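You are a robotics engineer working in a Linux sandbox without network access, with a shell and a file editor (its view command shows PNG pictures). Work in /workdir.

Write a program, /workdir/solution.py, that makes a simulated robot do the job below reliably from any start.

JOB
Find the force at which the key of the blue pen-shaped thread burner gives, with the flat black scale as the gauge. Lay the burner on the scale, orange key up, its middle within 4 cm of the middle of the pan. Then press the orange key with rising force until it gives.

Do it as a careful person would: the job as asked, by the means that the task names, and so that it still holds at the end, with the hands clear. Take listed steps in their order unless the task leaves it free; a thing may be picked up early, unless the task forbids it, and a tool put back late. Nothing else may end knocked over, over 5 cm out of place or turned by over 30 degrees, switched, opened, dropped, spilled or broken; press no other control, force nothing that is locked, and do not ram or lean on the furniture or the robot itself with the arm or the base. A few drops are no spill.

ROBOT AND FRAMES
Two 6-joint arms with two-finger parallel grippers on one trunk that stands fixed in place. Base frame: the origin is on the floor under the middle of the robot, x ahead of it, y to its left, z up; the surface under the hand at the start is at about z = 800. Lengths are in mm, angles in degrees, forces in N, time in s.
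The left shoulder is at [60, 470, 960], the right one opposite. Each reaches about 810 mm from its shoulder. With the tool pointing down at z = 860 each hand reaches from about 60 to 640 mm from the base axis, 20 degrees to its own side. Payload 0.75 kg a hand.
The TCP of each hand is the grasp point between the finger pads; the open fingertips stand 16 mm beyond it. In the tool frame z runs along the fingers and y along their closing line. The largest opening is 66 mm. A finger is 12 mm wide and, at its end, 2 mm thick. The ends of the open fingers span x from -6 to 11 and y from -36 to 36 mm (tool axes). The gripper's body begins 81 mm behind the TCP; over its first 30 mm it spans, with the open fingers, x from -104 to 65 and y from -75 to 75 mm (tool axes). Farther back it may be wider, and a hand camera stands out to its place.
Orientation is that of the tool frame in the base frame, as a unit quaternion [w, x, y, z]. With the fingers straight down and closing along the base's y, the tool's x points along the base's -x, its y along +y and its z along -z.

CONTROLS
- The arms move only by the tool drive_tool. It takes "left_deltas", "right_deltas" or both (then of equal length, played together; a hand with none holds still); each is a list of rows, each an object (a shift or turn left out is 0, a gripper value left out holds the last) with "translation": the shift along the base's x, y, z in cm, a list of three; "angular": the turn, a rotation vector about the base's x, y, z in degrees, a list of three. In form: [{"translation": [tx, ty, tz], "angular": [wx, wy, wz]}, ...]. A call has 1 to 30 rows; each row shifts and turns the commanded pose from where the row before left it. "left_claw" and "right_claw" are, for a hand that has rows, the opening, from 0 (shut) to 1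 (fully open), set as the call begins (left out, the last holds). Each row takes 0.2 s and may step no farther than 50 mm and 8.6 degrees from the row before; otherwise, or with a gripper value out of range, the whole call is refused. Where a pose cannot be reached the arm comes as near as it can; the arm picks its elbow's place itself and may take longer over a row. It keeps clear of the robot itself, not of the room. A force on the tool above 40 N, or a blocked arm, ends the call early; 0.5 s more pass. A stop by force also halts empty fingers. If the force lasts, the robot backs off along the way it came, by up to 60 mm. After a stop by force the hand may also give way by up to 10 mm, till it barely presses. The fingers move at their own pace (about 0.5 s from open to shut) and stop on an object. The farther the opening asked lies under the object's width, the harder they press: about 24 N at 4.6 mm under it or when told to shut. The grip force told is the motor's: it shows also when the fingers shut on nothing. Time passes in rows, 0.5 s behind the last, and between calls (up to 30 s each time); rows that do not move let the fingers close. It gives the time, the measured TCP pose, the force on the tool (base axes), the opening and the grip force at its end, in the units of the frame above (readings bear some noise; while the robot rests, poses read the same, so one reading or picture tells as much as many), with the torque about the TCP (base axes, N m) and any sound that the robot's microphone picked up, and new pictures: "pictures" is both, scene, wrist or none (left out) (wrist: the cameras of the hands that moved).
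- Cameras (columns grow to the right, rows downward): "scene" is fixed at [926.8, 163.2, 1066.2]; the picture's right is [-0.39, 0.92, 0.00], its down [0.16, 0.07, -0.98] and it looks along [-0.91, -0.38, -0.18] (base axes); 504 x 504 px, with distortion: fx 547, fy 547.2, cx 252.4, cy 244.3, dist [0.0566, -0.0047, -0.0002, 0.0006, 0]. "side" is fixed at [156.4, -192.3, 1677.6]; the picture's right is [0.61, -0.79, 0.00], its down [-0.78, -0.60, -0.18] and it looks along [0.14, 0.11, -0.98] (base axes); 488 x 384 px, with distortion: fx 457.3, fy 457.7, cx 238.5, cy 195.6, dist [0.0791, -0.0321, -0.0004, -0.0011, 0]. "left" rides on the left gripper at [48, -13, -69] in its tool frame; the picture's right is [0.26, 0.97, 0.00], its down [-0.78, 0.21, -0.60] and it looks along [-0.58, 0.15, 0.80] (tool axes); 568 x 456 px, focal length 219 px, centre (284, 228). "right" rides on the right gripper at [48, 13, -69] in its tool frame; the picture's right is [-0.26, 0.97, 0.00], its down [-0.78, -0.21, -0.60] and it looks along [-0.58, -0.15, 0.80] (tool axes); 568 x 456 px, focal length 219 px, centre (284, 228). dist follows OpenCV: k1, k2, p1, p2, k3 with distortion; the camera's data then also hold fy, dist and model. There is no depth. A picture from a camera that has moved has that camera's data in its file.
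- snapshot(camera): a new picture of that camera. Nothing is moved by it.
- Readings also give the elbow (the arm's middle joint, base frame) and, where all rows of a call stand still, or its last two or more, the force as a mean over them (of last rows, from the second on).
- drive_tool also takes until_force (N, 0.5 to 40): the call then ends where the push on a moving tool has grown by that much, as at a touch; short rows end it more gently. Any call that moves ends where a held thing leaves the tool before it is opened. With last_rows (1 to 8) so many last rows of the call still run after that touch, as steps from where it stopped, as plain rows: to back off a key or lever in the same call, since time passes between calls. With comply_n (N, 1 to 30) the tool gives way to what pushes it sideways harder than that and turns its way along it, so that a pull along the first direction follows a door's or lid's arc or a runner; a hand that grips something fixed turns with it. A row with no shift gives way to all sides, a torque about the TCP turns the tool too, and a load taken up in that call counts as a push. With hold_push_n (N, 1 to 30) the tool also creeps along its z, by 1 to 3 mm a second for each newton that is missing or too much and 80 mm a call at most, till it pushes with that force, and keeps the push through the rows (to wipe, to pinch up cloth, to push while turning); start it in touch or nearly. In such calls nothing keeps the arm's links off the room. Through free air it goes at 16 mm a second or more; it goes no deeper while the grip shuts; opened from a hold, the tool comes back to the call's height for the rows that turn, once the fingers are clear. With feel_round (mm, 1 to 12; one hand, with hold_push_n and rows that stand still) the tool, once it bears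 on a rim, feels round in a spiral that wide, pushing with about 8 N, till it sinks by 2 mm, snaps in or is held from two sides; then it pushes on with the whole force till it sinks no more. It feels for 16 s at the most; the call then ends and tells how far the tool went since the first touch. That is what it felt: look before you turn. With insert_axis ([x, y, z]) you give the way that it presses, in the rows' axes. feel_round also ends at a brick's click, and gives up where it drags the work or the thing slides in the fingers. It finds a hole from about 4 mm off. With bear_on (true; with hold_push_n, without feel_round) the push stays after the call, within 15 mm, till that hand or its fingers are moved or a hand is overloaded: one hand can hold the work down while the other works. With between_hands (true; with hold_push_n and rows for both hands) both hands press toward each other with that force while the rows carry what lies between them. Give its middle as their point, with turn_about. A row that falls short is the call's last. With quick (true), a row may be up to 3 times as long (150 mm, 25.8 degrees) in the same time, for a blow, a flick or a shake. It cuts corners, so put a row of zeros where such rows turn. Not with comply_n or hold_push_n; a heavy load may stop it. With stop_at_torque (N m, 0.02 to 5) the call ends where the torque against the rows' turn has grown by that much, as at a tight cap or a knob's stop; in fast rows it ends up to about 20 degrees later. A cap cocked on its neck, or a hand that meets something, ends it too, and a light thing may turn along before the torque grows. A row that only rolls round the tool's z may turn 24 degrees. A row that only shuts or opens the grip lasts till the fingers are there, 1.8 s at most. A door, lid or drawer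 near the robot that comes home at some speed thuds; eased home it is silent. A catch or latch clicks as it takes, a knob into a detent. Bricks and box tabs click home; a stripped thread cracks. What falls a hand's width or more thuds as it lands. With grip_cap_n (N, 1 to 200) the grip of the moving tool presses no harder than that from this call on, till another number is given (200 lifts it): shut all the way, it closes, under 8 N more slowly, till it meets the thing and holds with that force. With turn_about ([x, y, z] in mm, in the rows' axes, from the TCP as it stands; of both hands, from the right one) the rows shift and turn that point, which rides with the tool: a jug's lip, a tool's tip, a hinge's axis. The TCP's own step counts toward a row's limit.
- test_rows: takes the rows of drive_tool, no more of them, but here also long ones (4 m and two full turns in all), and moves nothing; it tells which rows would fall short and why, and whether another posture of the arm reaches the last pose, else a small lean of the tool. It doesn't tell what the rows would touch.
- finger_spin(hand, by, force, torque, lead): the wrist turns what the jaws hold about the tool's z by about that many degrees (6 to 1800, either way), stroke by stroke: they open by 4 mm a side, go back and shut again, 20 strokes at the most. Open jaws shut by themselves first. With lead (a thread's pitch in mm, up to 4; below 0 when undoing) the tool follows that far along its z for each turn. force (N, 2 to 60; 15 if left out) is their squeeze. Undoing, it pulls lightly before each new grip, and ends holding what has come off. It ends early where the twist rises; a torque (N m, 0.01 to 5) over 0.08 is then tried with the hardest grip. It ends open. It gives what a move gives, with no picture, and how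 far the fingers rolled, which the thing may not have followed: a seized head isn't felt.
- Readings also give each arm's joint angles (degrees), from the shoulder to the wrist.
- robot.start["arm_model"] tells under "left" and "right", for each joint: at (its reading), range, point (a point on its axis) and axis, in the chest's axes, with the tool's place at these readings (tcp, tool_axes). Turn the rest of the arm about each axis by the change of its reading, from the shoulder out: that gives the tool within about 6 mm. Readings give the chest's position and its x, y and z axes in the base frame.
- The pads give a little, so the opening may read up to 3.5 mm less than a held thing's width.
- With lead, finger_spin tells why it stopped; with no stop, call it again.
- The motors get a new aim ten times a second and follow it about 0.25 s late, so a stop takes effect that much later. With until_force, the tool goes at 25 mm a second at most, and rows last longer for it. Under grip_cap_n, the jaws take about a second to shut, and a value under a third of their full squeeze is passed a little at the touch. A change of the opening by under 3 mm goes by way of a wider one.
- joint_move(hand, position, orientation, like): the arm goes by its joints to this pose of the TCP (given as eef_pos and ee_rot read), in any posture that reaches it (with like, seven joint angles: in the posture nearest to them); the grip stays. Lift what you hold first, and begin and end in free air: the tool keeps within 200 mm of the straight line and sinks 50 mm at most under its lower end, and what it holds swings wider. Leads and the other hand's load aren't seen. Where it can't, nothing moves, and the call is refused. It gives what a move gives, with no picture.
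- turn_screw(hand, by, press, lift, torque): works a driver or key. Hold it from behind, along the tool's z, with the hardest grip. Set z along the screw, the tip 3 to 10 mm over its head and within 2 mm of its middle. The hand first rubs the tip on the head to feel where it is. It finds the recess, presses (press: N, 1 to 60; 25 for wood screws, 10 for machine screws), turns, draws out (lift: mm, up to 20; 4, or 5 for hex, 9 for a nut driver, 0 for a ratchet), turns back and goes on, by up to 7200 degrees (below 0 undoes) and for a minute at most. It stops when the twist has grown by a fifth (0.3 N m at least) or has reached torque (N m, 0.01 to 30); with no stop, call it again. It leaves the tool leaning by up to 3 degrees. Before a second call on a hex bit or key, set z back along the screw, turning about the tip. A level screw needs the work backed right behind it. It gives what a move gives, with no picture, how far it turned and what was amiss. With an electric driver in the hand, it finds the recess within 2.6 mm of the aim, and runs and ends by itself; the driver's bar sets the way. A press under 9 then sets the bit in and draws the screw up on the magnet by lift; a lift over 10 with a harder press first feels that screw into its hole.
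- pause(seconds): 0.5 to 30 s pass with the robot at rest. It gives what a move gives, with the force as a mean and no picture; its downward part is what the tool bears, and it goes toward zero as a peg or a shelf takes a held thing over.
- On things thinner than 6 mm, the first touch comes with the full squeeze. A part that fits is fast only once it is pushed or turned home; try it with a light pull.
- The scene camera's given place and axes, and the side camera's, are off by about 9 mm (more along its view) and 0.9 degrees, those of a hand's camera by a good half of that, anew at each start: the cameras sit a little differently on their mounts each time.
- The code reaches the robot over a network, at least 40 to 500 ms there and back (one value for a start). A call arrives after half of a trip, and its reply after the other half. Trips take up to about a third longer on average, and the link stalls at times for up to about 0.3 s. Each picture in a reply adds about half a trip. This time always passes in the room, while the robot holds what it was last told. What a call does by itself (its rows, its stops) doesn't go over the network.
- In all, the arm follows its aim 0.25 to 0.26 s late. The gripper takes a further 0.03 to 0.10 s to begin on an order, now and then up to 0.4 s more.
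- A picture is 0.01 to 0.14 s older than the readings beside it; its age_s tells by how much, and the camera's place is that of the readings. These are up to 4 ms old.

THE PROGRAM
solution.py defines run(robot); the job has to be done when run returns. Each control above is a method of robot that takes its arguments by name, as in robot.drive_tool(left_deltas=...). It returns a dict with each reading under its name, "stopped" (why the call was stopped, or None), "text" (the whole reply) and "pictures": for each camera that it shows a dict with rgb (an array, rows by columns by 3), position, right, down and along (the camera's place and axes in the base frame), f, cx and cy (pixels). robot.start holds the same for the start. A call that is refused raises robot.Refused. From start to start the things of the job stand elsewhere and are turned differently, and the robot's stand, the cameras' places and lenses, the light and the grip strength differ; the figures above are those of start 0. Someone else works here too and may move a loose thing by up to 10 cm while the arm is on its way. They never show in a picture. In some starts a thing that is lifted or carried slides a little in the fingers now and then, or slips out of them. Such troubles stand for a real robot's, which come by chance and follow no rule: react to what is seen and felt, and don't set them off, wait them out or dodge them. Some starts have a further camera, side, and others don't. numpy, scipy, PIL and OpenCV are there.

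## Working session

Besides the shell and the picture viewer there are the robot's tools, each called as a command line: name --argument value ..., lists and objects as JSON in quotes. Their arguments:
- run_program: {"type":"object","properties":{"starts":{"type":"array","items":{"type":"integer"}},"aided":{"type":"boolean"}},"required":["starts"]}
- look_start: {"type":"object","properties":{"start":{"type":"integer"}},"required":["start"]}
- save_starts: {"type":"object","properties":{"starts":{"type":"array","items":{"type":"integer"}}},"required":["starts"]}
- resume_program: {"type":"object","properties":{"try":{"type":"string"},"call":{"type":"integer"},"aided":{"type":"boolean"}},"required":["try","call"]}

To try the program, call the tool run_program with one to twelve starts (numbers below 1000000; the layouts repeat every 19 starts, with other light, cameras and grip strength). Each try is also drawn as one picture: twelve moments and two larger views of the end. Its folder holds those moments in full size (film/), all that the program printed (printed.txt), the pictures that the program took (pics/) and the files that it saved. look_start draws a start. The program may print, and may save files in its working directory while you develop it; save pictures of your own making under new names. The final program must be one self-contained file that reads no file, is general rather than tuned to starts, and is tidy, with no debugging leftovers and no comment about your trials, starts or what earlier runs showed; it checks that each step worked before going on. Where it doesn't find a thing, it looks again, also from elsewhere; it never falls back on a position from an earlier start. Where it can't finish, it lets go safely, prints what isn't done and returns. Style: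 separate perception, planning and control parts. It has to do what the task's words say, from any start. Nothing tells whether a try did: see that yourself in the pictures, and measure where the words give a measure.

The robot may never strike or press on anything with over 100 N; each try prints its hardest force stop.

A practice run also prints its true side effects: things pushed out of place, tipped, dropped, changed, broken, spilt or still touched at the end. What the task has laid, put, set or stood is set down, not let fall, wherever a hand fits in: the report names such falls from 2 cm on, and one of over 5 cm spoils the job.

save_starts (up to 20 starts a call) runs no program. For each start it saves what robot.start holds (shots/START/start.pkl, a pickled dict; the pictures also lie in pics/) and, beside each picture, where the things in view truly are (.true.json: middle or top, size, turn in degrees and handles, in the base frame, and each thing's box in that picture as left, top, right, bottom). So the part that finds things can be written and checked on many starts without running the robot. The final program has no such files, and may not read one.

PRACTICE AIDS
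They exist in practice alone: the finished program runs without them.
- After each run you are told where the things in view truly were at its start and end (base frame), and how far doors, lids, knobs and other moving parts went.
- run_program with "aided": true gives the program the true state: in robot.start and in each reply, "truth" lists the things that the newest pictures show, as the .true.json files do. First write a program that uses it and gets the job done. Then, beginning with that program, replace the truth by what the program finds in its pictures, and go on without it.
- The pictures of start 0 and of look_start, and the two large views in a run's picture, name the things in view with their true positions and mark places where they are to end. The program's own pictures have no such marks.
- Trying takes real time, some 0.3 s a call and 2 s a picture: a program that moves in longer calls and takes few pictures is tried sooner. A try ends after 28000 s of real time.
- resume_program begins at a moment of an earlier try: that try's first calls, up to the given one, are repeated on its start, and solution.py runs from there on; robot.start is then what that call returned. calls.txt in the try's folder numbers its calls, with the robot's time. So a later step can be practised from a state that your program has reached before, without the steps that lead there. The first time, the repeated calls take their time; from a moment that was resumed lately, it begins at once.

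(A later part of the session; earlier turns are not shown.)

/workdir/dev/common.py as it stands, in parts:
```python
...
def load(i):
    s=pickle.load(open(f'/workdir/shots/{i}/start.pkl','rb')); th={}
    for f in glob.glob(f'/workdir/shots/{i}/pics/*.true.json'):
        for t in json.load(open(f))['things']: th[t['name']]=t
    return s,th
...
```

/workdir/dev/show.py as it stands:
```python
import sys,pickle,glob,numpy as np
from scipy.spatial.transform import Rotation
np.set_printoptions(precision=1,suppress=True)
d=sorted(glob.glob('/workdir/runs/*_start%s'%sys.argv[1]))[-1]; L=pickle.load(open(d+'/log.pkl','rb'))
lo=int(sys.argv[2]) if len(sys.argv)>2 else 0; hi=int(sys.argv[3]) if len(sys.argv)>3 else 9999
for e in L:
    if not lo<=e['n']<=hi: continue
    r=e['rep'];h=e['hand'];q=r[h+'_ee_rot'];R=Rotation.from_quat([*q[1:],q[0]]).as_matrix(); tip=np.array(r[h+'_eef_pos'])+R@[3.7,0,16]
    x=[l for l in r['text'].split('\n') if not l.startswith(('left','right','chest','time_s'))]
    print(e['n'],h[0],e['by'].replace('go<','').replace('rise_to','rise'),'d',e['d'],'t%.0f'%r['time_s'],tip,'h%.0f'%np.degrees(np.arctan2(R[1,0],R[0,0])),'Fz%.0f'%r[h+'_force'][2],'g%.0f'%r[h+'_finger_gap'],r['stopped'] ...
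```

```bash
cd /workdir && python dev/show.py 21 0 110 | cut -c1-175 | sed 's/<next_step<_next_step//; s/<_next_step//; s/ S \[.*//' | grep -v -E "rise<|let_"; python - <<'E'
import pickle
for d in ('009','010','011'):
    L=pickle.load(open('/workdir/runs/%s_start21/log.pkl'%d,'rb'))
    print(d,[(e['n'],e['rep']['right_grip_force'],e['rep']['right_finger_gap'],e['rep']['time_s']) for e in L[:16] if e['rep']['right_finger_gap']<30])
E
```

```text
1 l travel<park d [-60.1 398.1  38.6] t4 [292.  388.6 998. ] h-180 Fz2 g66 
2 r travel<search d [ -3.8 228.1 -12.2] t6 [ 278.  -214.7 1006.4] h-180 Fz-7 g66  found B [ 278.7 -356.7  806.9] h175 p-4 r2
3 r travel<pick_up d [  14.6 -143.5 -121.4] t9 [ 292.9 -352.2  887. ] h175 Fz2 g44  B [ 265.7 -349.1  807. ] h175 p-3 r-1
4 r pick_up<move_burner d [-13.2   1.9 -53.8] t11 [ 282.7 -351.5  839. ] h175 Fz6 g44  B [ 261.9 -349.3  807.5] h175 p-3 r-1
5 r pick_up<move_burner d [-6.8  1.1 -5.2] t12 [ 276.4 -351.3  833.6] h175 Fz6 g44  B [ 261.5 -349.4  807.9] h175 p-3 r-1
6 r pick_up<move_burner d [ -0.9   0.7 -31.4] t13 [ 275.9 -349.1  802. ] h175 Fz7 g44  B [ 259.2 -349.4  808.1] h175 p-3 r-1
7 r pick_up<move_burner d [0. 0. 0.] t16 [ 274.6 -349.4  801.2] h176 Fz7 g18  H [19.2  0.2 -8.9] h0 p-2 r-1 u0.0
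8 r carry<move_burner d [ 0.  0. 38.] t18 [ 266.3 -353.4  830.3] h176 Fz-12 g18  H [19.2  0.2 -8.8] h0 p-3 r-1 u30.3
9 r carry<move_burner d [21.9 56.4 -2.3] t20 [ 293.  -297.3  834.2] h-178 Fz2 g18  H [19.2  0.1 -8.8] h0 p-3 r-2 u33.7
10 r carry<move_burner d [21.  56.6  4.3] t22 [ 314.7 -241.9  837.7] h-170 Fz-2 g18  H [19.2  0.1 -8.9] h0 p-3 r-2 u37.0
11 r carry<move_burner d [20.7 56.7  1. ] t24 [ 334.5 -186.7  837.2] h-163 Fz1 g1 stopped in row 6 (right hand): the held thing left the tool; the commanded pose is now the me
16 r travel<pick_up d [-10.1   1.8   4.5] t30 [ 330.2 -182.1  888.8] h-152 Fz-1 g44  B [ 314.  -190.9  806.4] h-151 p-3 r91
17 r pick_up<move_burner d [ -4.   -2.1 -56.2] t32 [ 326.3 -182.7  845.9] h-152 Fz6 g44  B [ 310.9 -192.4  807.1] h-151 p-3 r93
18 r pick_up<move_burner d [ -3.2  -3.  -12.7] t34 [ 323.9 -184.8  833.4] h-152 Fz5 g44  B [ 310.1 -192.8  807.1] h-151 p-3 r93
19 r pick_up<move_burner d [ -1.5  -1.3 -32.1] t35 [ 322.3 -186.2  800.6] h-152 Fz6 g44  B [ 308.1 -193.8  807.4] h-151 p-2 r94
20 r pick_up<move_burner<next_step d [0. 0. 0.] t38 [ 320.1 -186.8  798.8] h-152 Fz5 g18  H [18.2  0.1 -6.9] h0 p-2 r96 u0.3
21 r carry<move_burner<next_step d [ 0.   0.  37.7] t40 [ 313.7 -192.8  821. ] h-151 Fz-11 g18  H [18.2  0.  -7. ] h0 p-2 r95 u23.7
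22 r carry<move_burner<next_step d [ 0.   0.  14.3] t41 [ 314.4 -192.   836. ] h-151 Fz-10 g18  H [18.2  0.1 -7. ] h0 p-2 r95 u38.7
23 r carry<move_burner d [ 25.6  54.4 -10.7] t44 [ 343.7 -134.7  835.8] h-149 Fz-0 g0 stopped in row 6 (right hand): the held thing left the tool; the commanded pose is now th
28 r travel<pick_up d [16.7 -2.3  3.4] t50 [ 361.7 -135.   896.3] h178 Fz-3 g44  B [ 348.8 -133.   808.1] h177 p-1 r91
29 r pick_up<move_burner d [  1.    1.3 -62.4] t53 [ 366.9 -131.3  840.2] h177 Fz6 g44  B [ 345.5 -134.3  808. ] h177 p-0 r95
30 r pick_up<move_burner d [-7.4 -3.6 -6.7] t54 [ 358.6 -135.9  828.8] h177 Fz2 g44  B [ 344.  -135.2  807.4] h177 p-2 r94
31 r pick_up<move_burner d [ -0.6   0.  -27.3] t55 [ 359.5 -133.5  815.6] h177 Fz22 g42  B [ 343.6 -135.3  807.4] h177 p-2 r94
32 r pick_up<move_burner d [ -1.9  -2.5 -14.3] t56 [ 361.8 -136.2  805.1] h177 Fz26 g43  B [ 343.  -135.5  807.6] h177 p-2 r94
33 r pick_up<move_burner d [-4.8  0.  -3.5] t58 [ 361.6 -136.1  804.5] h177 Fz28 g42  B [ 342.8 -135.6  807.4] h178 p-2 r93
34 r pick_up<move_burner d [-4.8 -0.2 -3.1] t59 [ 361.3 -135.9  804.3] h177 Fz29 g42  B [ 342.7 -135.5  807.6] h177 p-2 r94
35 r pick_up<move_burner d [-4.6 -0.3 -2.8] t60 [ 361.  -135.6  804.6] h176 Fz31 g42  B [ 342.6 -135.2  808.1] h178 p-2 r92
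36 r pick_up<move_burner d [-4.4 -0.3 -2.6] t61 [ 360.7 -135.6  804.1] h176 Fz32 g43  B [ 342.6 -135.2  807.8] h178 p-2 r92
41 r travel<pick_up d [ 0.1 -1.  -2.8] t67 [ 363.  -132.5  888.2] h177 Fz-1 g44  B [ 347.9 -133.2  807.8] h177 p-1 r94
42 r pick_up<move_burner d [ -1.1  -1.3 -54.7] t69 [ 364.4 -131.7  841. ] h177 Fz6 g44  B [ 344.7 -134.4  807.4] h177 p-1 r95
43 r pick_up<move_burner d [-5.7 -3.4 -7.8] t70 [ 359.9 -136.3  831. ] h177 Fz4 g44  B [ 344.4 -134.9  807.6] h177 p-2 r92
44 r pick_up<move_burner d [ -1.5   0.8 -29.4] t72 [ 359.9 -135.2  805.2] h177 Fz7 g44  B [ 342.7 -136.   807.7] h177 p-2 r95
45 r pick_up<move_burner d [-3.3 -1.4 -3.6] t73 [ 358.9 -136.4  801.7] h177 Fz7 g43  B [ 342.4 -135.9  807.6] h177 p-2 r93
46 r pick_up<move_burner<next_step d [0. 0. 0.] t76 [ 355.8 -135.2  799.1] h177 Fz7 g18  H [16.7  0.1 -7.2] h-0 p-1 r93 u0.0
47 r carry<move_burner<next_step d [ 0.  0. 38.] t77 [ 349.4 -141.8  819.2] h177 Fz-9 g18  H [16.7  0.1 -7.3] h0 p-2 r95 u20.8
48 r carry<move_burner<next_step d [ 0.   0.  17.2] t78 [ 349.2 -141.7  836.9] h177 Fz-9 g18  H [16.8  0.1 -7.3] h0 p-2 r95 u38.4
49 r carry<move_burner d [ 20.7  57.4 -10.4] t80 [373.3 -83.4 839.4] h-164 Fz-1 g18  H [16.7  0.  -7.1] h-0 p-1 r94 u40.8
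50 r carry<move_burner d [18.6 57.9 -2.8] t83 [393.5 -24.5 835.2] h-144 Fz2 g0 stopped in row 6 (right hand): the held thing left the tool; the commanded pose is now the measu
55 r travel<pick_up d [-46.7 -37.8  -9. ] t89 [348.4 -61.  876.3] h-151 Fz-1 g26  B [380.5 -44.9 831. ] h-151 p-2 r93
58 r travel<pick_up d [-0.3 -1.8  8.4] t94 [345.7 -63.4 882.3] h-151 Fz-6 g26  B [379.2 -45.  836.2] h-151 p2 r90
59 r pick_up<roll_burner d [ -9.9  20.3 -21.5] t95 [342.6 -47.7 879.7] h-150 Fz-2 g26  B [378.7 -39.4 832.4] h-152 p1 r111
60 r pick_up<roll_burner d [ -3.3   3.8 -20.8] t97 [340.1 -43.5 863.8] h-151 Fz4 g26  B [376.7 -40.  830.7] h-153 p-0 r110
61 r pick_up<roll_burner d [-2.8 -0.2 -7.7] t98 [337.8 -43.2 857.8] h-152 Fz6 g26  B [379.2 -42.1 826.7] h-151 p-3 r109
62 r pick_up<roll_burner d [  9.3 -17.8 -35.3] t99 [341.  -56.7 819.5] h-150 Fz8 g25  B [375.6 -42.  826. ] h-152 p-4 r100
63 r pick_up<roll_burner d [ 2.7 -3.7  2.1] t100 [341.4 -58.6 819.9] h-150 Fz5 g25  B [375.3 -42.2 826.3] h-152 p-4 r98
64 r pick_up<roll_burner<next_step d [ 0.7 -1.3 -2.6] t102 [347.  -64.1 818.7] h-151 Fz4 g12  H [-35.6   0.5 -10.5] h-0 p-5 r69 u15.1
65 r roll_burner d [ 0.  0. 14.] t104 [345.9 -68.9 820.4] h-151 Fz-4 g12 
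66 r roll_burner<next_step d [ 3.8 -0.2  8.4] t106 [346.6 -63.  823.1] h-152 Fz-3 g12  H [-35.3   0.2  -9.1] h-0 p-4 r69 u21.1
67 r roll_burner<next_step d [ 3.2 -6.5  3.4] t107 [346.4 -64.2 826.1] h-152 Fz-4 g12  H [-34.3  -0.3  -7.6] h-0 p-3 r68 u26.3
68 r roll_burner<next_step d [ 3.2 -4.8 -1.8] t109 [347.5 -62.5 831.6] h-152 Fz-4 g12  H [-34.4   0.3  -9.1] h-1 p-1 r82 u29.4
69 r set_down<roll_burner<next_step d [ 0.   0.  -6.4] t110 [348.8 -62.  830.2] h-153 Fz-1 g12  H [-34.7  -0.   -8.9] h-0 p-3 r77 u28.3
70 r set_down<roll_burner<next_step d [ 0.   0.  -5.3] t111 [349.8 -61.2 830.2] h-153 Fz3 g12  H [-34.3   0.3  -8.9] h-1 p-1 r85 u28.9
71 r set_down<roll_burner<next_step d [ 0.   0.  -5.9] t112 [350.2 -61.1 828.6] h-153 Fz5 g12  H [-34.4   0.5  -9.2] h-1 p-1 r90 u27.1
72 r set_down<roll_burner<next_step d [ 0.   0.  -4.1] t113 [350.2 -61.2 824. ] h-153 Fz5 g12  H [-34.3   0.5  -9. ] h-1 p-1 r92 u22.8
73 r set_down<roll_burner<next_step d [ 0.  0. -2.] t114 [350.3 -61.5 821.7] h-153 Fz5 g12  H [-33.8   0.3  -7.9] h-1 p-0 r93 u21.7
74 r set_down<roll_burner<next_step d [ 0.  0. -2.] t116 [350.1 -61.5 820.3] h-153 Fz5 g12  H [-33.9   0.3  -8.4] h-1 p-1 r93 u19.8
75 r set_down<roll_burner<next_step d [ 0.  0. -2.] t117 [350.1 -61.1 819.9] h-153 Fz7 g12  H [-34.    0.4  -8.5] h-1 p-0 r94 u19.4
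76 r set_down<roll_burner<next_step d [ 0.  0. -2.] t118 [350.2 -61.1 819.5] h-153 Fz8 g12  H [-34.1   0.5  -8.6] h-1 p-0 r94 u18.8
81 r travel<roll_burner d [26.6 63.9 10.7] t125 [405.3 -41.8 899.9] h-152 Fz-6 g44  found B [389.4 -34.1 825.8] h-154 p-3 r-1
82 r travel<pick_up d [-49.1  -8.4 -14.9] t126 [356.3 -49.5 870.3] h-154 Fz0 g26  B [386.2 -36.5 828.6] h-154 p-2 r-4
83 r pick_up<roll_burner d [-13.3  17.4 -19.8] t128 [346.9 -40.  867.6] h-154 Fz-3 g26  B [386.6 -33.6 826.5] h-154 p-4 r-4
84 r pick_up<roll_burner d [  0.    3.2 -18. ] t130 [346.5 -37.4 850. ] h-153 Fz1 g26  B [384.3 -33.6 826.6] h-153 p-3 r-7
85 r pick_up<roll_burner d [  5.3 -14.  -27.6] t131 [347.6 -46.9 820.1] h-152 Fz6 g26  B [382.1 -35.2 826.3] h-154 p-3 r-8
86 r pick_up<roll_burner d [ 1.8 -5.2  2.2] t132 [348.  -50.7 819.9] h-153 Fz3 g26  B [381.7 -35.  826.5] h-155 p-3 r-9
87 r pick_up<roll_burner d [ 0.6 -1.4 -2.6] t134 [353.1 -56.2 818.7] h-154 Fz4 g12  H [-35.1  -0.1  -8.7] h1 p-5 r-37 u15.8
88 r roll_burner d [ 0.  0. 14.] t135 [351.1 -60.1 820.5] h-154 Fz-5 g12 
89 r roll_burner d [ 4.5 -1.1  8.3] t137 [353.5 -55.2 826.5] h-154 Fz-2 g12  H [-34.9  -0.1  -8.7] h0 p-5 r-36 u24.1
90 r roll_burner d [ 2.2 -6.3  0.1] t138 [353.3 -55.1 827.8] h-155 Fz-4 g12  H [-34.9  -0.3  -8.8] h0 p-5 r-36 u25.5
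91 r roll_burner d [ 2.2 -6.  -3.6] t140 [352.6 -55.4 829.5] h-155 Fz-5 g12  H [-34.9  -0.2  -8.9] h0 p-4 r-36 u26.6
92 r set_down<roll_burner d [ 0.   0.  -3.6] t141 [352.5 -55.3 829. ] h-155 Fz-3 g12  H [-34.8  -0.2  -8.8] h0 p-4 r-36 u26.1
93 r set_down<roll_burner d [ 0.   0.  -3.1] t142 [353.5 -54.5 828.7] h-155 Fz-2 g12  H [-34.9  -0.3  -8.8] h0 p-4 r-36 u25.9
94 r set_down<roll_burner d [ 0.   0.  -2.9] t143 [353.8 -54.2 828.4] h-155 Fz1 g12  H [-34.8  -0.2  -8.8] h-0 p-4 r-36 u25.6
95 r set_down<roll_burner d [ 0.   0.  -2.6] t144 [354.1 -54.4 827.8] h-155 Fz1 g12  H [-34.9  -0.2  -9. ] h-0 p-4 r-36 u24.9
96 r set_down<roll_burner d [ 0.  0. -2.] t146 [354.2 -54.5 827.6] h-155 Fz2 g12  H [-35.   -0.2  -9. ] h-0 p-4 r-36 u24.7
97 r set_down<roll_burner d [ 0.  0. -2.] t147 [354.9 -53.9 827.4] h-155 Fz4 g12  H [-35.   -0.2  -9. ] h-0 p-4 r-36 u24.6
98 r set_down<roll_burner d [ 0.  0. -2.] t148 [355.  -54.1 827.2] h-155 Fz5 g12  H [-35.   -0.2  -9. ] h0 p-4 r-36 u24.5
99 r set_down<roll_burner d [ 0.  0. -2.] t149 [355.8 -53.6 826.1] h-155 Fz6 g12  H [-35.   -0.2  -9. ] h-0 p-4 r-36 u23.4
100 r set_down<roll_burner d [ 0.  0. -2.] t150 [355.5 -53.7 823.4] h-155 Fz5 g12  H [-35.1  -0.1  -9.2] h-0 p-4 r-36 u20.6
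101 r set_down<roll_burner d [ 0.  0. -2.] t151 [355.7 -53.6 821.2] h-155 Fz4 g12  H [-34.9  -0.3  -8.9] h0 p-4 r-36 u18.6
102 r set_down<roll_burner d [ 0.  0. -2.] t152 [356.2 -53.3 820.2] h-155 Fz7 g12  H [-35.   -0.2  -9. ] h-0 p-4 r-36 u17.5
103 r set_down<roll_burner d [ 0.  0. -2.] t154 [356.2 -52.8 820. ] h-155 Fz7 g12  H [-35.1  -0.1  -9.2] h-0 p-4 r-36 u17.3
104 r set_down<roll_burner d [ 0.  0. -2.] t155 [356.2 -52.3 819.7] h-155 Fz9 g12  H [-34.9  -0.2  -9. ] h-0 p-4 r-36 u17.1
109 r travel<roll_burner d [29.4 65.3 12.5] t161 [409.8 -32.2 902.1] h-154 Fz-6 g44  found B [395.9 -26.6 825.5] h-157 p-2 r97
110 r travel<park d [-119.4 -359.3   87.9] t165 [ 293.2 -383.7  992.2] h-180 Fz4 g44 
009 [(14, 19.1, 18.1, 26.2), (15, 19.1, 18.1, 27.7), (16, 19.1, 18.1, 28.9)]
010 [(7, 19.6, 18.1, 16.5), (8, 18.9, 18.1, 18.0), (9, 19.6, 18.1, 19.1), (10, 18.9, 18.1, 21.0), (11, 19.3, 18.1, 22.9), (12, 19.6, 18.1, 25.1), (13, 18.9, 18.1, 27.0), (14, 19.7, 18.1, 29.0), (15, 18.9, 18.1, 30.7), (16, 19.3, 18.1, 32.0)]
011 [(7, 19.6, 18.1, 16.4), (8, 18.9, 18.1, 17.9), (9, 19.5, 18.1, 19.9), (10, 18.8, 18.1, 21.9), (11, 0.0, 0.8, 24.2), (12, 0.1, 0.8, 25.2), (13, 0.0, 0.8, 26.0)]
```

```bash
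cd /workdir && ls . src dev runs && wc -l src/* && cat dev/build.sh dev/build_exp.sh && cat src/10_head* src/20_camera* src/30_fit*
```

```text
.:
dev
mont.py
pics
runs
shots
solution.py
src
src_v1
start0
summ.py

dev:
a1.py
a2.py
a3.py
a4.py
base.py
build.sh
build_exp.sh
common.py
dims.py
e1.py
e2.py
e3.py
e4.py
exp_roll.py
fing.pkl
fing.py
glyphs.pkl
glyphs.py
glyphs2.py
grid.py
pic.py
ramp.py
show.py
t1.py
t10.py
t2.py
t3.py
t4.py
t5.py
t6.py
t7.py
t8.py
t9.py
trace.py
xlib.py
xper.py

runs:
002_start0
003_start2
004_start2
005_start3
006_start11
007_start19
007_start21
007_start26
008_start39
008_start41
008_start42
008_start43
008_start44
008_start46
008_start47
008_start48
008_start49
008_start50
008_start52
008_start54
009_start21
009_start47
009_start49
010_start21
010_start49
011_start21
011_start49

src:
10_head.py
20_camera.py
30_fit.py
40_burner.py
50_scale.py
55_table.py
60_plan.py
70_arm.py
80_job.py
  109 src/10_head.py
  159 src/20_camera.py
  104 src/30_fit.py
  113 src/40_burner.py
   98 src/50_scale.py
   35 src/55_table.py
  200 src/60_plan.py
  109 src/70_arm.py
  361 src/80_job.py
 1288 total
#!/bin/sh
cd /workdir; cat src/[1-9]*.py > solution.py; [ "$1" = final ] || cat dev/trace.py >> solution.py; python -c "import ast;ast.parse(open('solution.py').read())" && wc -l solution.py
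#!/bin/sh
cd /workdir; dev/build.sh; echo "$2" >> solution.py; cat dev/$1 >> solution.py
"""Finds the force at which the thread burner's key gives, with the scale as the gauge.

The burner is laid on the middle of the pan. Its key is then pressed with shut fingertips in
small steps, while the same hand's camera reads the display, until the key clicks.

Lengths are in mm, angles in degrees, and places are in the base frame unless said otherwise.
"""
import itertools
from contextlib import suppress
from dataclasses import dataclass
from functools import cached_property

import cv2
import numpy as np
from scipy.ndimage import distance_transform_edt, gaussian_filter, map_coordinates
from scipy.optimize import least_squares
from scipy.spatial.transform import Rotation

HANDS = ("left", "right")
UP, LEVEL = np.array([0.0, 0.0, 1.0]), np.array([1.0, 1.0, 0.0])
TABLE_Z = 800.0

# Fingers, in the tool frame.
TIP_MIDDLE = np.array([3.7, 0.0, 16.0])
FULL_GAP = 66.0

# The burner: origin at its middle, x toward its nose, z through its key.
BURNER_HALF = 9.05
BURNER_REAR, BURNER_FRONT, BURNER_END = -69.5, 28.7, 69.5
KEY_TOP = np.array([14.7, 0.0, 12.7])
GRIP_X, CONE_X = -14.0, 37.0

# The scale: origin at the middle of its display, x toward the pan, y to the reader's left.
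SCALE_HEIGHT = 18.0
DISPLAY_HALF = np.array([12.1, 30.1])
PAN_MIDDLE = np.array([104.0, 0.0, 0.0])
SCALE_SPAN = np.array([[-24.0, -85.0], [196.0, 85.0]])
PAN_SPAN = np.array([[14.0, -85.0], [196.0, 85.0]])


class Disturbed(Exception):
    """A step did not go as planned; it can be tried again after a new look."""


class GiveUp(Exception):
    """The job cannot be finished; the text says why."""


# ======================================================================================
# Geometry
# ======================================================================================

def turn(vector):
    """Rotation matrix of a rotation vector in degrees."""
    return Rotation.from_rotvec(vector, degrees=True).as_matrix()


def turn_vector(matrix):
    return Rotation.from_matrix(matrix).as_rotvec(degrees=True)


def wrap(angle):
    return (angle + 180.0) % 360.0 - 180.0


def bearing(vector):
    return float(np.degrees(np.arctan2(vector[1], vector[0])))


def flat_distance(a, b):
    return float(np.hypot(a[0] - b[0], a[1] - b[1]))


@dataclass
class Pose:
    """A frame: its axes as the columns of a matrix, and its origin."""
    axes: np.ndarray
    origin: np.ndarray

    def point(self, local):
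        return np.asarray(local, float) @ self.axes.T + self.origin

    def local(self, point):
        return (np.asarray(point, float) - self.origin) @ self.axes

    def __matmul__(self, other):
        return Pose(self.axes @ other.axes, self.point(other.origin))

    def inverse(self):
        return Pose(self.axes.T, -self.origin @ self.axes)

    @property
    def heading(self):
        return bearing(self.axes[:, 0])

    @property
    def pitch(self):
        """Slope of the own x axis."""
        return float(np.degrees(np.arcsin(self.axes[2, 0])))

    @property
    def roll(self):
        """Turn about the own x axis, away from z up."""
        return float(np.degrees(np.arctan2(self.axes[2, 1], self.axes[2, 2])))


def lying(origin, heading, roll=0.0):
    return Pose(turn(UP * heading) @ turn([roll, 0, 0]), np.array(origin, float))


# ======================================================================================
# Perception: the hand cameras
# ======================================================================================

def nominal_mount(hand):
    """A hand camera's nominal pose in the tool frame (axes: right, down, along)."""
    side = 1.0 if hand == "left" else -1.0
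    rows = [[0.256 * side, 0.967, 0.0], [-0.776, 0.206 * side, -0.596], [-0.577, 0.153 * side, 0.803]]
    return Pose(Rotation.from_matrix(np.transpose(rows)).as_matrix(), np.array([47.7, -12.5 * side, -70.0]))


def to_pixels(picture, in_camera):
    centre = np.array([picture["cx"], picture["cy"]]) - 0.5
    return in_camera[..., :2] / np.maximum(in_camera[..., 2:], 1.0) * picture["f"] + centre


def sample(image, pixels):
    return map_coordinates(image, [pixels[..., 1], pixels[..., 0]], order=1, mode="nearest")


def find_edges(image, pixels, normals, reach):
    """Along each normal, the place where the image falls most steeply, and by how much per pixel."""
    steps = np.arange(-reach, reach + 0.01, 0.25)
    line = pixels[:, None] + steps[None, :, None] * normals[:, None]
    fall = sample(image, line - 0.75 * normals[:, None]) - sample(image, line + 0.75 * normals[:, None])
    best = np.argmax(fall * (1.0 - 0.3 * (steps / reach) ** 2), axis=1)
    return pixels + steps[best, None] * normals, fall[np.arange(len(best)), best] / 1.5


def finger_ridges(gap, side, back):
    """A finger's ridges near-outer, near-inner, far-inner and far-outer, `back` behind its tip."""
    outer, inner = gap / 2 + 0.3 + 0.44 * back, gap / 2 - 0.15 + 0.095 * back
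    near, far = 8.7 + 0.2 * back, -1.3 - 0.35 * back
    return np.array([[near, side * outer, 16.0 - back], [near, side * inner, 16.0 - back],
                     [far, side * inner, 15.0 - back], [far, side * outer, 15.0 - back]])


def finger_outline(gap):
    """Points on the outline of the open fingertips, and the direction of the outline at each."""
    points, directions = [], []
    for side in (-1, 1):
        tip, root = finger_ridges(gap, side, 0.0), finger_ridges(gap, side, 22.0)
        for start, end, shares in ((root[0], tip[0], np.linspace(0.0, 0.92, 14)),
                                   (tip[0], tip[2], np.linspace(0.25, 0.75, 6)),
                                   (tip[2], root[2], np.linspace(0.08, 1.0, 14))):
            points.append(start + shares[:, None] * (end - start))
            directions.append(np.tile(side * (end - start) / np.linalg.norm(end - start), (len(shares), 1)))
    return np.vstack(points), np.vstack(directions)


def calibrate_mount(hand, picture, gap):
    """Where the camera truly sits on the hand, from its view of the open fingertips; or None."""
    nominal = nominal_mount(hand)
    points, directions = finger_outline(gap)
    darkness = -np.log(gaussian_filter(picture["rgb"].mean(axis=2), 0.8) + 8.0)

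    def mount_of(error):
        return nominal @ Pose(turn(error[3:]), error[:3])

    def outline(mount):
        pixels = to_pixels(picture, mount.local(points))
        along = to_pixels(picture, mount.local(points + directions)) - pixels
        normals = np.column_stack([-along[:, 1], along[:, 0]])
        return pixels, normals / np.linalg.norm(normals, axis=1, keepdims=True)

    _, normals = outline(nominal)
    across = np.arange(-13.0, 13.1, 1.25)
    shifts = np.array(list(itertools.product(across, across, np.arange(-24.0, 24.1, 3.0))))
    pixels = to_pixels(picture, nominal.local(points)[None] - shifts[:, None])
    contrast = sample(darkness, pixels - 3.0 * normals) - sample(darkness, pixels + 3.0 * normals)
    error = np.r_[shifts[np.argmax(np.clip(contrast, -0.3, 0.4).mean(axis=1))], 0.0, 0.0, 0.0]
    spread = np.array([4.0, 4.0, 8.0, 0.4, 0.4, 0.4])
    for reach in (5.0, 3.0, 2.0):
        pixels, normals = outline(mount_of(error))
        edges, fall = find_edges(-np.exp(-darkness), pixels, normals, reach)
        weight = np.clip(fall / 5.0, 0.0, 1.0)

        def misses(trial):
            return ((to_pixels(picture, mount_of(trial).local(points)) - edges) * normals).sum(axis=1)

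        error = least_squares(lambda trial: np.r_[weight * misses(trial) / 0.3, trial / spread],
                              error, loss="soft_l1").x
    agree = ((np.abs(misses(error)) < 1.0) & (fall > 1.5)).reshape(2, -1).mean(axis=1)
    return mount_of(error) if agree.min() > 0.6 else None


def grey_of(picture):
    """The camera's colour cast: the colour that most of the lit picture has, at unit brightness."""
    pixels = picture["rgb"][::3, ::3].reshape(-1, 3).astype(float)
    level = pixels.mean(axis=1)
    lit = pixels[(level > np.percentile(level, 40)) & (level < 235)]
    return np.median(lit / lit.mean(axis=1, keepdims=True), axis=0)


class View:
    """One picture of a hand camera, with its pose and with the colours that tell things apart."""

    def __init__(self, picture, tool, mount, gap, grey):
        self.picture, self.tool, self.gap = picture, tool, gap
        self.camera = tool @ mount
        self.rgb = cv2.GaussianBlur((picture["rgb"] / grey).astype(np.float32), (0, 0), 0.7)

    def project(self, points):
        return to_pixels(self.picture, self.camera.local(points))

    def on_level(self, pixels, z):
        """Where the rays through these pixels meet the level z."""
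        centre = np.array([self.picture["cx"], self.picture["cy"]]) - 0.5
        flat = (np.asarray(pixels, float) - centre) / self.picture["f"]
        rays = np.concatenate([flat, np.ones_like(flat[..., :1])], axis=-1) @ self.camera.axes.T
        return self.camera.origin + rays * (z - self.camera.origin[2]) / np.minimum(rays[..., 2:], -1e-3)

    def shows(self, pixels):
        """Which pixels lie in the picture and are not hidden by a finger."""
        rows, columns = self.fingers.shape
        inside = np.all((pixels > 2) & (pixels < [columns - 3, rows - 3]), axis=-1)
        return inside & (sample(self.fingers, pixels) < 0.5)

    @cached_property
    def fingers(self):
        mask = np.zeros(self.rgb.shape[:2], np.uint8)
        for side in (-1, 1):
            corners = np.vstack([finger_ridges(self.gap, side, back) for back in (0.0, 62.0)])
            outline = cv2.convexHull(np.round(self.project(self.tool.point(corners))).astype(np.int32))
            cv2.fillConvexPoly(mask, outline, 1)
        return cv2.dilate(mask, np.ones((7, 7), np.uint8)).astype(np.float32)

    @cached_property
    def light(self):
        return self.rgb.mean(axis=2)

    @cached_property
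    def blue(self):
        red, _, blue = np.moveaxis(self.rgb, 2, 0)
        return np.maximum(1.7 * (blue - red) / (blue + red + 150.0), -0.04)

    @cached_property
    def orange(self):
        red, _, blue = np.moveaxis(self.rgb, 2, 0)
        return 1.4 * (red - blue) / (red + blue + 150.0)

    @cached_property
    def white(self):
        return self.rgb.min(axis=2) / 255.0

    @cached_property
    def green(self):
        red, green, blue = np.moveaxis(self.rgb, 2, 0)
        return (green - (red + blue) / 2) / 200.0

    @cached_property
    def screen(self):
        return self.green + 0.15 * self.light / 255.0

    @cached_property
    def sharp(self):
        return self.picture["rgb"].mean(axis=2)


# ======================================================================================
# Perception: fitting a model's outline to a picture
# ======================================================================================

@dataclass
class Part:
    """A convex part of a model, the colour that marks it and the least step at its edge."""
    corners: np.ndarray
    colour: str
    step: float


def rounded_box(low, high, radius):
    """Points on a box with rounded edges."""
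    directions = np.array([d for d in itertools.product((0, 1, 2), repeat=3) if max(d) == 2], float)
    directions /= np.linalg.norm(directions, axis=1, keepdims=True)
    middle, half = np.add(low, high) / 2, np.subtract(high, low) / 2 - radius
    return np.vstack([middle + np.multiply(signs, half + radius * directions)
                      for signs in itertools.product((-1, 1), repeat=3)])


def rod(*rings):
    """Points on a body of revolution about x; each ring is (x, radius)."""
    angles = np.linspace(0.0, 2 * np.pi, 20, endpoint=False)
    return np.vstack([np.column_stack([np.full(20, x), r * np.cos(angles), r * np.sin(angles)]) for x, r in rings])


def silhouette(view, pose, part):
    """The corners that make up a part's outline, and their pixels, anticlockwise."""
    pixels = view.project(pose.point(part.corners)).astype(np.float32)
    order = cv2.convexHull(pixels, returnPoints=False)[:, 0]
    return part.corners[order], pixels[order].astype(float)


def inside(outline, pixels, margin):
    """Which pixels lie within a convex outline that is widened by the margin."""
    sides = np.roll(outline, -1, axis=0) - outline
    normals = np.column_stack([sides[:, 1], -sides[:, 0]])
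    normals /= np.maximum(np.linalg.norm(normals, axis=1, keepdims=True), 1e-9)
    return (((pixels[:, None] - outline[None]) * normals).sum(axis=2) < margin).all(axis=1)


def outline_points(view, pose, part):
    """Evenly spread model points on a part's outline, their pixels and the outward normals."""
    corners, pixels = silhouette(view, pose, part)
    sides = np.roll(pixels, -1, axis=0) - pixels
    lengths = np.maximum(np.linalg.norm(sides, axis=1), 1e-6)
    ends = np.cumsum(lengths)
    places = np.linspace(0.0, ends[-1], int(np.clip(ends[-1] / 2.5, 16, 160)), endpoint=False)
    side = np.searchsorted(ends, places, side="right")
    share = 1.0 - (ends[side] - places) / lengths[side]
    points = corners[side] + share[:, None] * (np.roll(corners, -1, axis=0) - corners)[side]
    normals = np.column_stack([sides[side, 1], -sides[side, 0]]) / lengths[side, None]
    return points, view.project(pose.point(points)), normals


def fit_outline(view, guess, edges_of, reaches, shift_spread, tilt_spread):
    """The pose near the guess at which a model's outline meets the edges in the picture.

    edges_of(view, pose) lists (part, points, pixels, normals) of the outline that should show.
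    Returns the pose and the share of that outline that was met.
    """
    spread = np.array([shift_spread] * 3 + [tilt_spread, tilt_spread, 15.0])
    change, met = np.zeros(6), 0.0

    def pose_of(trial):
        return Pose(turn(trial[3:]) @ guess.axes, guess.origin + trial[:3])

    for reach in reaches:
        found = []
        for part, points, pixels, normals in edges_of(view, pose_of(change)):
            if len(points):
                edges, fall = find_edges(getattr(view, part.colour), pixels, normals, reach)
                found.append((points, edges, normals, np.clip(fall / part.step - 0.5, 0.0, 1.0)))
        if sum(len(entry[0]) for entry in found) < 12:
            return guess, 0.0
        points, edges, normals, weight = (np.concatenate(column) for column in zip(*found))

        def misses(trial):
            return ((view.project(pose_of(trial).point(points)) - edges) * normals).sum(axis=1)

        change = least_squares(lambda trial: np.r_[weight * misses(trial) / max(0.8, reach / 3), trial / spread],
                               change, loss="soft_l1", max_nfev=12).x
        met = float(np.mean((np.abs(misses(change)) < 1.3) & (weight > 0.3)))
    return pose_of(change), met


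def blobs(mask, least):
    """The pixels of each patch of a mask, largest patch first."""
    count, labels, stats, _ = cv2.connectedComponentsWithStats(mask.astype(np.uint8))
    for label in sorted(range(1, count), key=lambda k: -stats[k, cv2.CC_STAT_AREA]):
        if stats[label, cv2.CC_STAT_AREA] >= least:
            yield np.argwhere(labels == label)[:, ::-1].astype(float)


def footprint(view, pixels, z):
    """Middle, heading, length and width of the box round a patch that lies at the level z."""
    points = view.on_level(pixels, z)[:, :2].astype(np.float32)
    middle, (length, width), angle = cv2.minAreaRect(points)
    if width > length:
        length, width, angle = width, length, angle + 90.0
    return np.array([*middle, z]), angle, length, width
```

```bash
cd /workdir && cat src/40_burner* src/50_scale*
```

```text
# ======================================================================================
# Perception: the burner
# ======================================================================================

BARREL = Part(rounded_box([BURNER_REAR, -BURNER_HALF, -BURNER_HALF], [BURNER_FRONT, BURNER_HALF, BURNER_HALF], 5.4),
              "blue", 0.02)
KEY = Part(rounded_box([6.85, -4.9, 8.0], [22.55, 4.9, KEY_TOP[2]], 1.0), "orange", 0.05)
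CONE = Part(rod((27.8, 8.6), (47.5, 5.1)), "white", 0.025)
FERRULE = Part(rod((47.5, 4.1), (54.5, 4.1)), "orange", 0.03)
BLUE_LEAST, ORANGE_LEAST = 0.09, 0.16
CONE_LIT, CONE_SHADED = 1.3, 0.4    # the cone's least brightness, as a share of the barrel's
SIGHT = 450.0


def key_faces_camera(view, pose):
    return pose.local(view.camera.origin)[2] > KEY_TOP[2]


def burner_edges(view, pose):
    barrel, key, cone, ferrule = (silhouette(view, pose, part)[1] for part in (BARREL, KEY, CONE, FERRULE))
    key_shows = key_faces_camera(view, pose)
    edges = []
    for part, covers in ((BARREL, [cone, key] if key_shows else [cone]), (KEY, [] if key_shows else [barrel]),
                         (CONE, [barrel, ferrule]), (FERRULE, [cone])):
        points, pixels, normals = outline_points(view, pose, part)
        clear = view.shows(pixels)
        for cover in covers:
            clear &= ~inside(cover, pixels, 1.5)
        edges.append((part, points[clear], pixels[clear], normals[clear]))
    return edges


def colour_share(view, points, image, least):
    """The share of the points in view that have a colour, or None if too few are in view."""
    pixels = view.project(points)
    pixels = pixels[view.shows(pixels)]
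    return float(np.mean(sample(image, pixels) > least)) if len(pixels) >= 3 else None


def colours_agree(view, pose, cone_brightness):
    """Whether barrel, cone and key have their colours where the pose puts them."""
    def line(low, high, y, z):
        return np.column_stack([np.linspace(low, high, 8), np.full(8, y), np.full(8, z)])

    flanks = np.vstack([line(-50.0, -5.0, y, z) for y, z in ((4, 4), (-4, 4), (4, -4), (-4, -4))])
    blue = colour_share(view, pose.point(flanks), view.blue, BLUE_LEAST * 0.7)
    barrel_white = np.median(sample(view.white, view.project(pose.point(flanks))))
    white = colour_share(view, pose.point(line(38.0, 44.0, 0, 0)), view.white - cone_brightness * barrel_white, 0.0)
    key_line = pose.point(line(9.0, 20.5, 0, KEY_TOP[2] - 0.5))
    orange = colour_share(view, key_line, view.orange, ORANGE_LEAST) if key_faces_camera(view, pose) else None
    marks = [share for share in (white, orange) if share is not None]
    return bool(marks) and min(marks) > 0.5 and (blue is None or blue > 0.5)


def track_burner(view, expected):
    """The burner's pose if it is within a few millimetres of where it is expected, else None."""
    pose, met = fit_outline(view, expected, burner_edges, (7.0, 4.0, 2.5), 6.0, 3.0)
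    return pose if met > 0.6 and colours_agree(view, pose, CONE_SHADED) else None


def track_held_burner(view, expected):
    """The burner's pose between the fingers, also where it has slid or swung in them; or None."""
    slides = sorted(itertools.product((0.0, 12.0, -12.0), (0.0, -6.0), (0.0, 15.0, -15.0, 30.0, -30.0)),
                    key=np.linalg.norm)
    grip = Pose(np.eye(3), np.array([GRIP_X, 0.0, 0.0]))
    for along, down, swing in slides:
        guess = expected @ grip @ Pose(turn([0.0, swing, 0.0]), np.array([along, 0.0, down])) @ grip.inverse()
        pose, met = fit_outline(view, guess, burner_edges, (12.0, 7.0, 4.0, 2.5), 6.0, 4.0)
        if met > 0.7 and colours_agree(view, pose, CONE_SHADED):
            return pose
    return None


def burner_guesses(view, patch, rest_z):
    """Poses that a blue patch may stand for: either way round, and rolled every way."""
    middle, heading, length, width = footprint(view, patch, rest_z + BURNER_HALF)
    if not (25.0 < length < 140.0 and 10.0 < width < 45.0) or flat_distance(middle, view.camera.origin) > SIGHT:
        return
    outline = cv2.convexHull(patch.astype(np.float32))[:, 0].astype(float)
    keys = [spot.mean(axis=0) for spot in blobs(view.orange > ORANGE_LEAST, 6)]
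    keys = [spot for spot in keys if inside(outline, spot[None], 5.0)[0]]
    for roll, way in itertools.product((0.0, 90.0, -90.0, 180.0), (heading, heading + 180.0)):
        pose = lying(middle, way, roll)
        if not keys:
            yield lying(pose.point([length / 2 - BURNER_FRONT - 3.0, 0, 0]), way, roll)
        elif roll != 180.0:
            key = pose.point(KEY_TOP - [0, 0, 1])
            shift = pose.local(view.on_level(keys[0], key[2]))[0] - KEY_TOP[0]
            if length / 2 - KEY_TOP[0] - shift < 25.0:
                yield lying(pose.point([shift, 0, 0]), way, roll)


def find_burner(view):
    """The burner's pose, wherever in the picture it lies and however it is rolled; or None."""
    mask = cv2.morphologyEx((view.blue > BLUE_LEAST).astype(np.uint8), cv2.MORPH_CLOSE, np.ones((5, 5), np.uint8))
    best, best_met = None, 0.65
    for patch, rest_z in itertools.product(itertools.islice(blobs(mask, 120), 5), (TABLE_Z, TABLE_Z + SCALE_HEIGHT)):
        for guess in burner_guesses(view, patch, rest_z):
            pose, met = fit_outline(view, guess, burner_edges, (10.0, 7.0, 4.0, 2.5), 14.0, 4.0)
            if met > best_met and colours_agree(view, pose, CONE_LIT):
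                best, best_met = pose, met
                if met > 0.85 and key_is_up(pose) and key_seen(view, pose):
                    return pose
    return best


def key_is_up(pose):
    return pose.axes[2, 2] > 0.94


def key_seen(view, pose):
    return bool(view.shows(view.project(pose.point(KEY_TOP)[None]))[0]) and key_faces_camera(view, pose)


# ======================================================================================
# Perception: the scale and its display
# ======================================================================================

DISPLAY = Part(np.array([[sx * DISPLAY_HALF[0], sy * DISPLAY_HALF[1], 0.0] for sx in (-1, 1) for sy in (-1, 1)]),
               "screen", 0.008)
GREEN_LEAST, LEGIBLE = 0.025, 0.8

# The display's type, 0 to 9 and g. Measures of the type are in ems.
TYPE = """\
.......... .......... .......... .......... .......... .......... .......... .......... .......... .......... ..+++..++.
..+####+.. ...+##+... ..+####+.. ..+####+.. .....+##+. .+#######. ..++###+.. .########. ..+####+.. ..+####... .+#######.
.+##+###.. .++###+... .+######+. .+##+###+. ....+###+. .+##+++++. .+######+. .########. .+##++##+. .+##+###.. +##+.+###.
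.##+..##+. .+#+##+... +##+..###. .##+..+##. ....####+. .+#+...... .+#+..+++. ......+#+. .##+..+##. +##+..##+. ##+...+##.
+##+..+##. .+..##+... .++...+##. ......+##. ...##+##+. .+#+...... +##....... ......##.. .##+..+##. +##...+##. ##+...+##.
+##...+##. ....##+... ......##+. .....+##+. ..+#++##+. .###+##+.. +##++++... .....##+.. .+##..##+. +##...+##. ##+...+##.
+##...+##. ....##+... .....+##+. ...+###+.. ..##..##+. .########. +#######+. ....+##... ..+####+.. +##+..+##. ###...+##.
+##...+##. ....##+... ....###+.. ...+####+. .+#...##+. .+++..+##. +##+..###. ....##+... .+##++##+. .########. +##+.+###.
+##...+##. ....##+... ..+###.... ......+##. +#+..+##+. .......##+ +##...+##. ...+##.... +##+..+##. ..+++++##. .###++###.
+##+..+##. ....##+... ..##+..... ......+##+ #########+ .......##+ +##...+##. ...##+.... +##...+##+ ......+#+. ..+++.+##.
.##+..##+. ....##+... .+##...... +##+..+##+ ++++++##++ .##+..+##. .##+..+#+. ...##+.... +##+..+##+ .++...##+. ......+#+.
.+##++##.. .+++###+++ +#######+. .#######+. ......##.. .+###+##+. .+##++##+. ..+##..... .###++##+. .###+###.. +##+.+##+.
..+###+... .+#######+ +########. ..+####+.. ......##.. ..+####+.. ..+###++.. ..+##..... ..+####+.. ..+###+... .+#####+..
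.......... .......... .......... .......... .......... .......... .......... .......... .......... .......... .........."""
DOT, DIGIT_WIDTH, UNIT_WIDTH = 0.056, 0.556, 0.889
DOTS = DOT * np.array([(column - 4.5, row - 6.5) for row in range(14) for column in range(10)])
NUDGES = DOT * np.array(list(itertools.product(np.arange(-1.5, 1.6, 0.5), repeat=2)))


def pattern(patches):
    """Glyph patches without their shading, at unit length."""
    plane = np.column_stack([np.ones(len(DOTS)), DOTS])
    rest = patches - patches @ np.linalg.pinv(plane).T @ plane.T
    return rest / np.maximum(np.linalg.norm(rest, axis=-1, keepdims=True), 1e-6)


def glyph_patterns():
    ink = np.array([[[".+#".index(dot) for dot in word] for word in line.split()] for line in TYPE.splitlines()], float)
    return pattern(gaussian_filter(ink.swapaxes(0, 1), (0.0, 0.6, 0.6)).reshape(11, -1))


GLYPHS = glyph_patterns()


def decipher(view, scale):
    """How well the likeliest number fits the display, from 0 to 1, and that number."""
    grams, best = 0, 0.0
    for count in (1, 2, 3, 4):
        width = DIGIT_WIDTH * count + UNIT_WIDTH
        em = min(21.6, 51.6 / width)
        cells = np.array([(DIGIT_WIDTH * (k + 0.5) - width / 2, -0.105) for k in range(count)]
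                         + [(width / 2 - 0.305, 0.08)])
        right, down = np.moveaxis(em * (cells[:, None, None] + NUDGES[:, None] + DOTS), -1, 0)
        pixels = view.project(scale.point(np.stack([-down, -right, 0.0 * down], axis=-1)))
        if view.shows(pixels[:, len(NUDGES) // 2]).mean(axis=1).min() < 0.9:
            continue
        likeness = (pattern(-sample(view.sharp, pixels)) @ GLYPHS.T).max(axis=1)
        digits = likeness[:-1, :10]
        worst = min(digits.max(axis=1).min(), likeness[-1, 10])
        if worst > best:
            grams, best = int("".join(map(str, digits.argmax(axis=1)))), worst
    return best, grams


def read_display(view, scale):
    """The grams that the display shows, or None if it cannot be read."""
    likeness, grams = decipher(view, scale)
    return grams if likeness > LEGIBLE else None


def display_edges(view, pose):
    points, pixels, normals = outline_points(view, pose, DISPLAY)
    clear = view.shows(pixels) & (np.abs(np.abs(points[:, :2]) - DISPLAY_HALF).max(axis=1) > 1.5)
    return [(DISPLAY, points[clear], pixels[clear], normals[clear])]


def track_scale(view, expected):
    """The scale's pose if its display is legible within a few millimetres of where it is expected, else None."""
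    pose, met = fit_outline(view, expected, display_edges, (9.0, 5.0, 2.5), 10.0, 3.0)
    return pose if met > 0.6 and read_display(view, pose) is not None else None


def find_scale(view):
    """The scale's pose, from its pale green display and the way that the text on it runs; or None."""
    mask = cv2.morphologyEx(((view.green > GREEN_LEAST) & (view.light > 70)).astype(np.uint8),
                            cv2.MORPH_OPEN, np.ones((2, 2), np.uint8))
    mask = cv2.morphologyEx(mask, cv2.MORPH_CLOSE, np.ones((5, 5), np.uint8))
    for patch in itertools.islice(blobs(mask, 120), 12):
        middle, heading, length, width = footprint(view, patch, TABLE_Z + SCALE_HEIGHT)
        if not (40.0 < length < 85.0 and 17.0 < width < 40.0):
            continue
        pose, met = fit_outline(view, lying(middle, heading + 90.0), display_edges, (12.0, 8.0, 5.0, 2.5), 14.0, 3.0)
        pose = max(pose, pose @ lying([0, 0, 0], 180.0), key=lambda way: decipher(view, way))
        if met > 0.7 and read_display(view, pose) is not None:
            return pose
    return None
```

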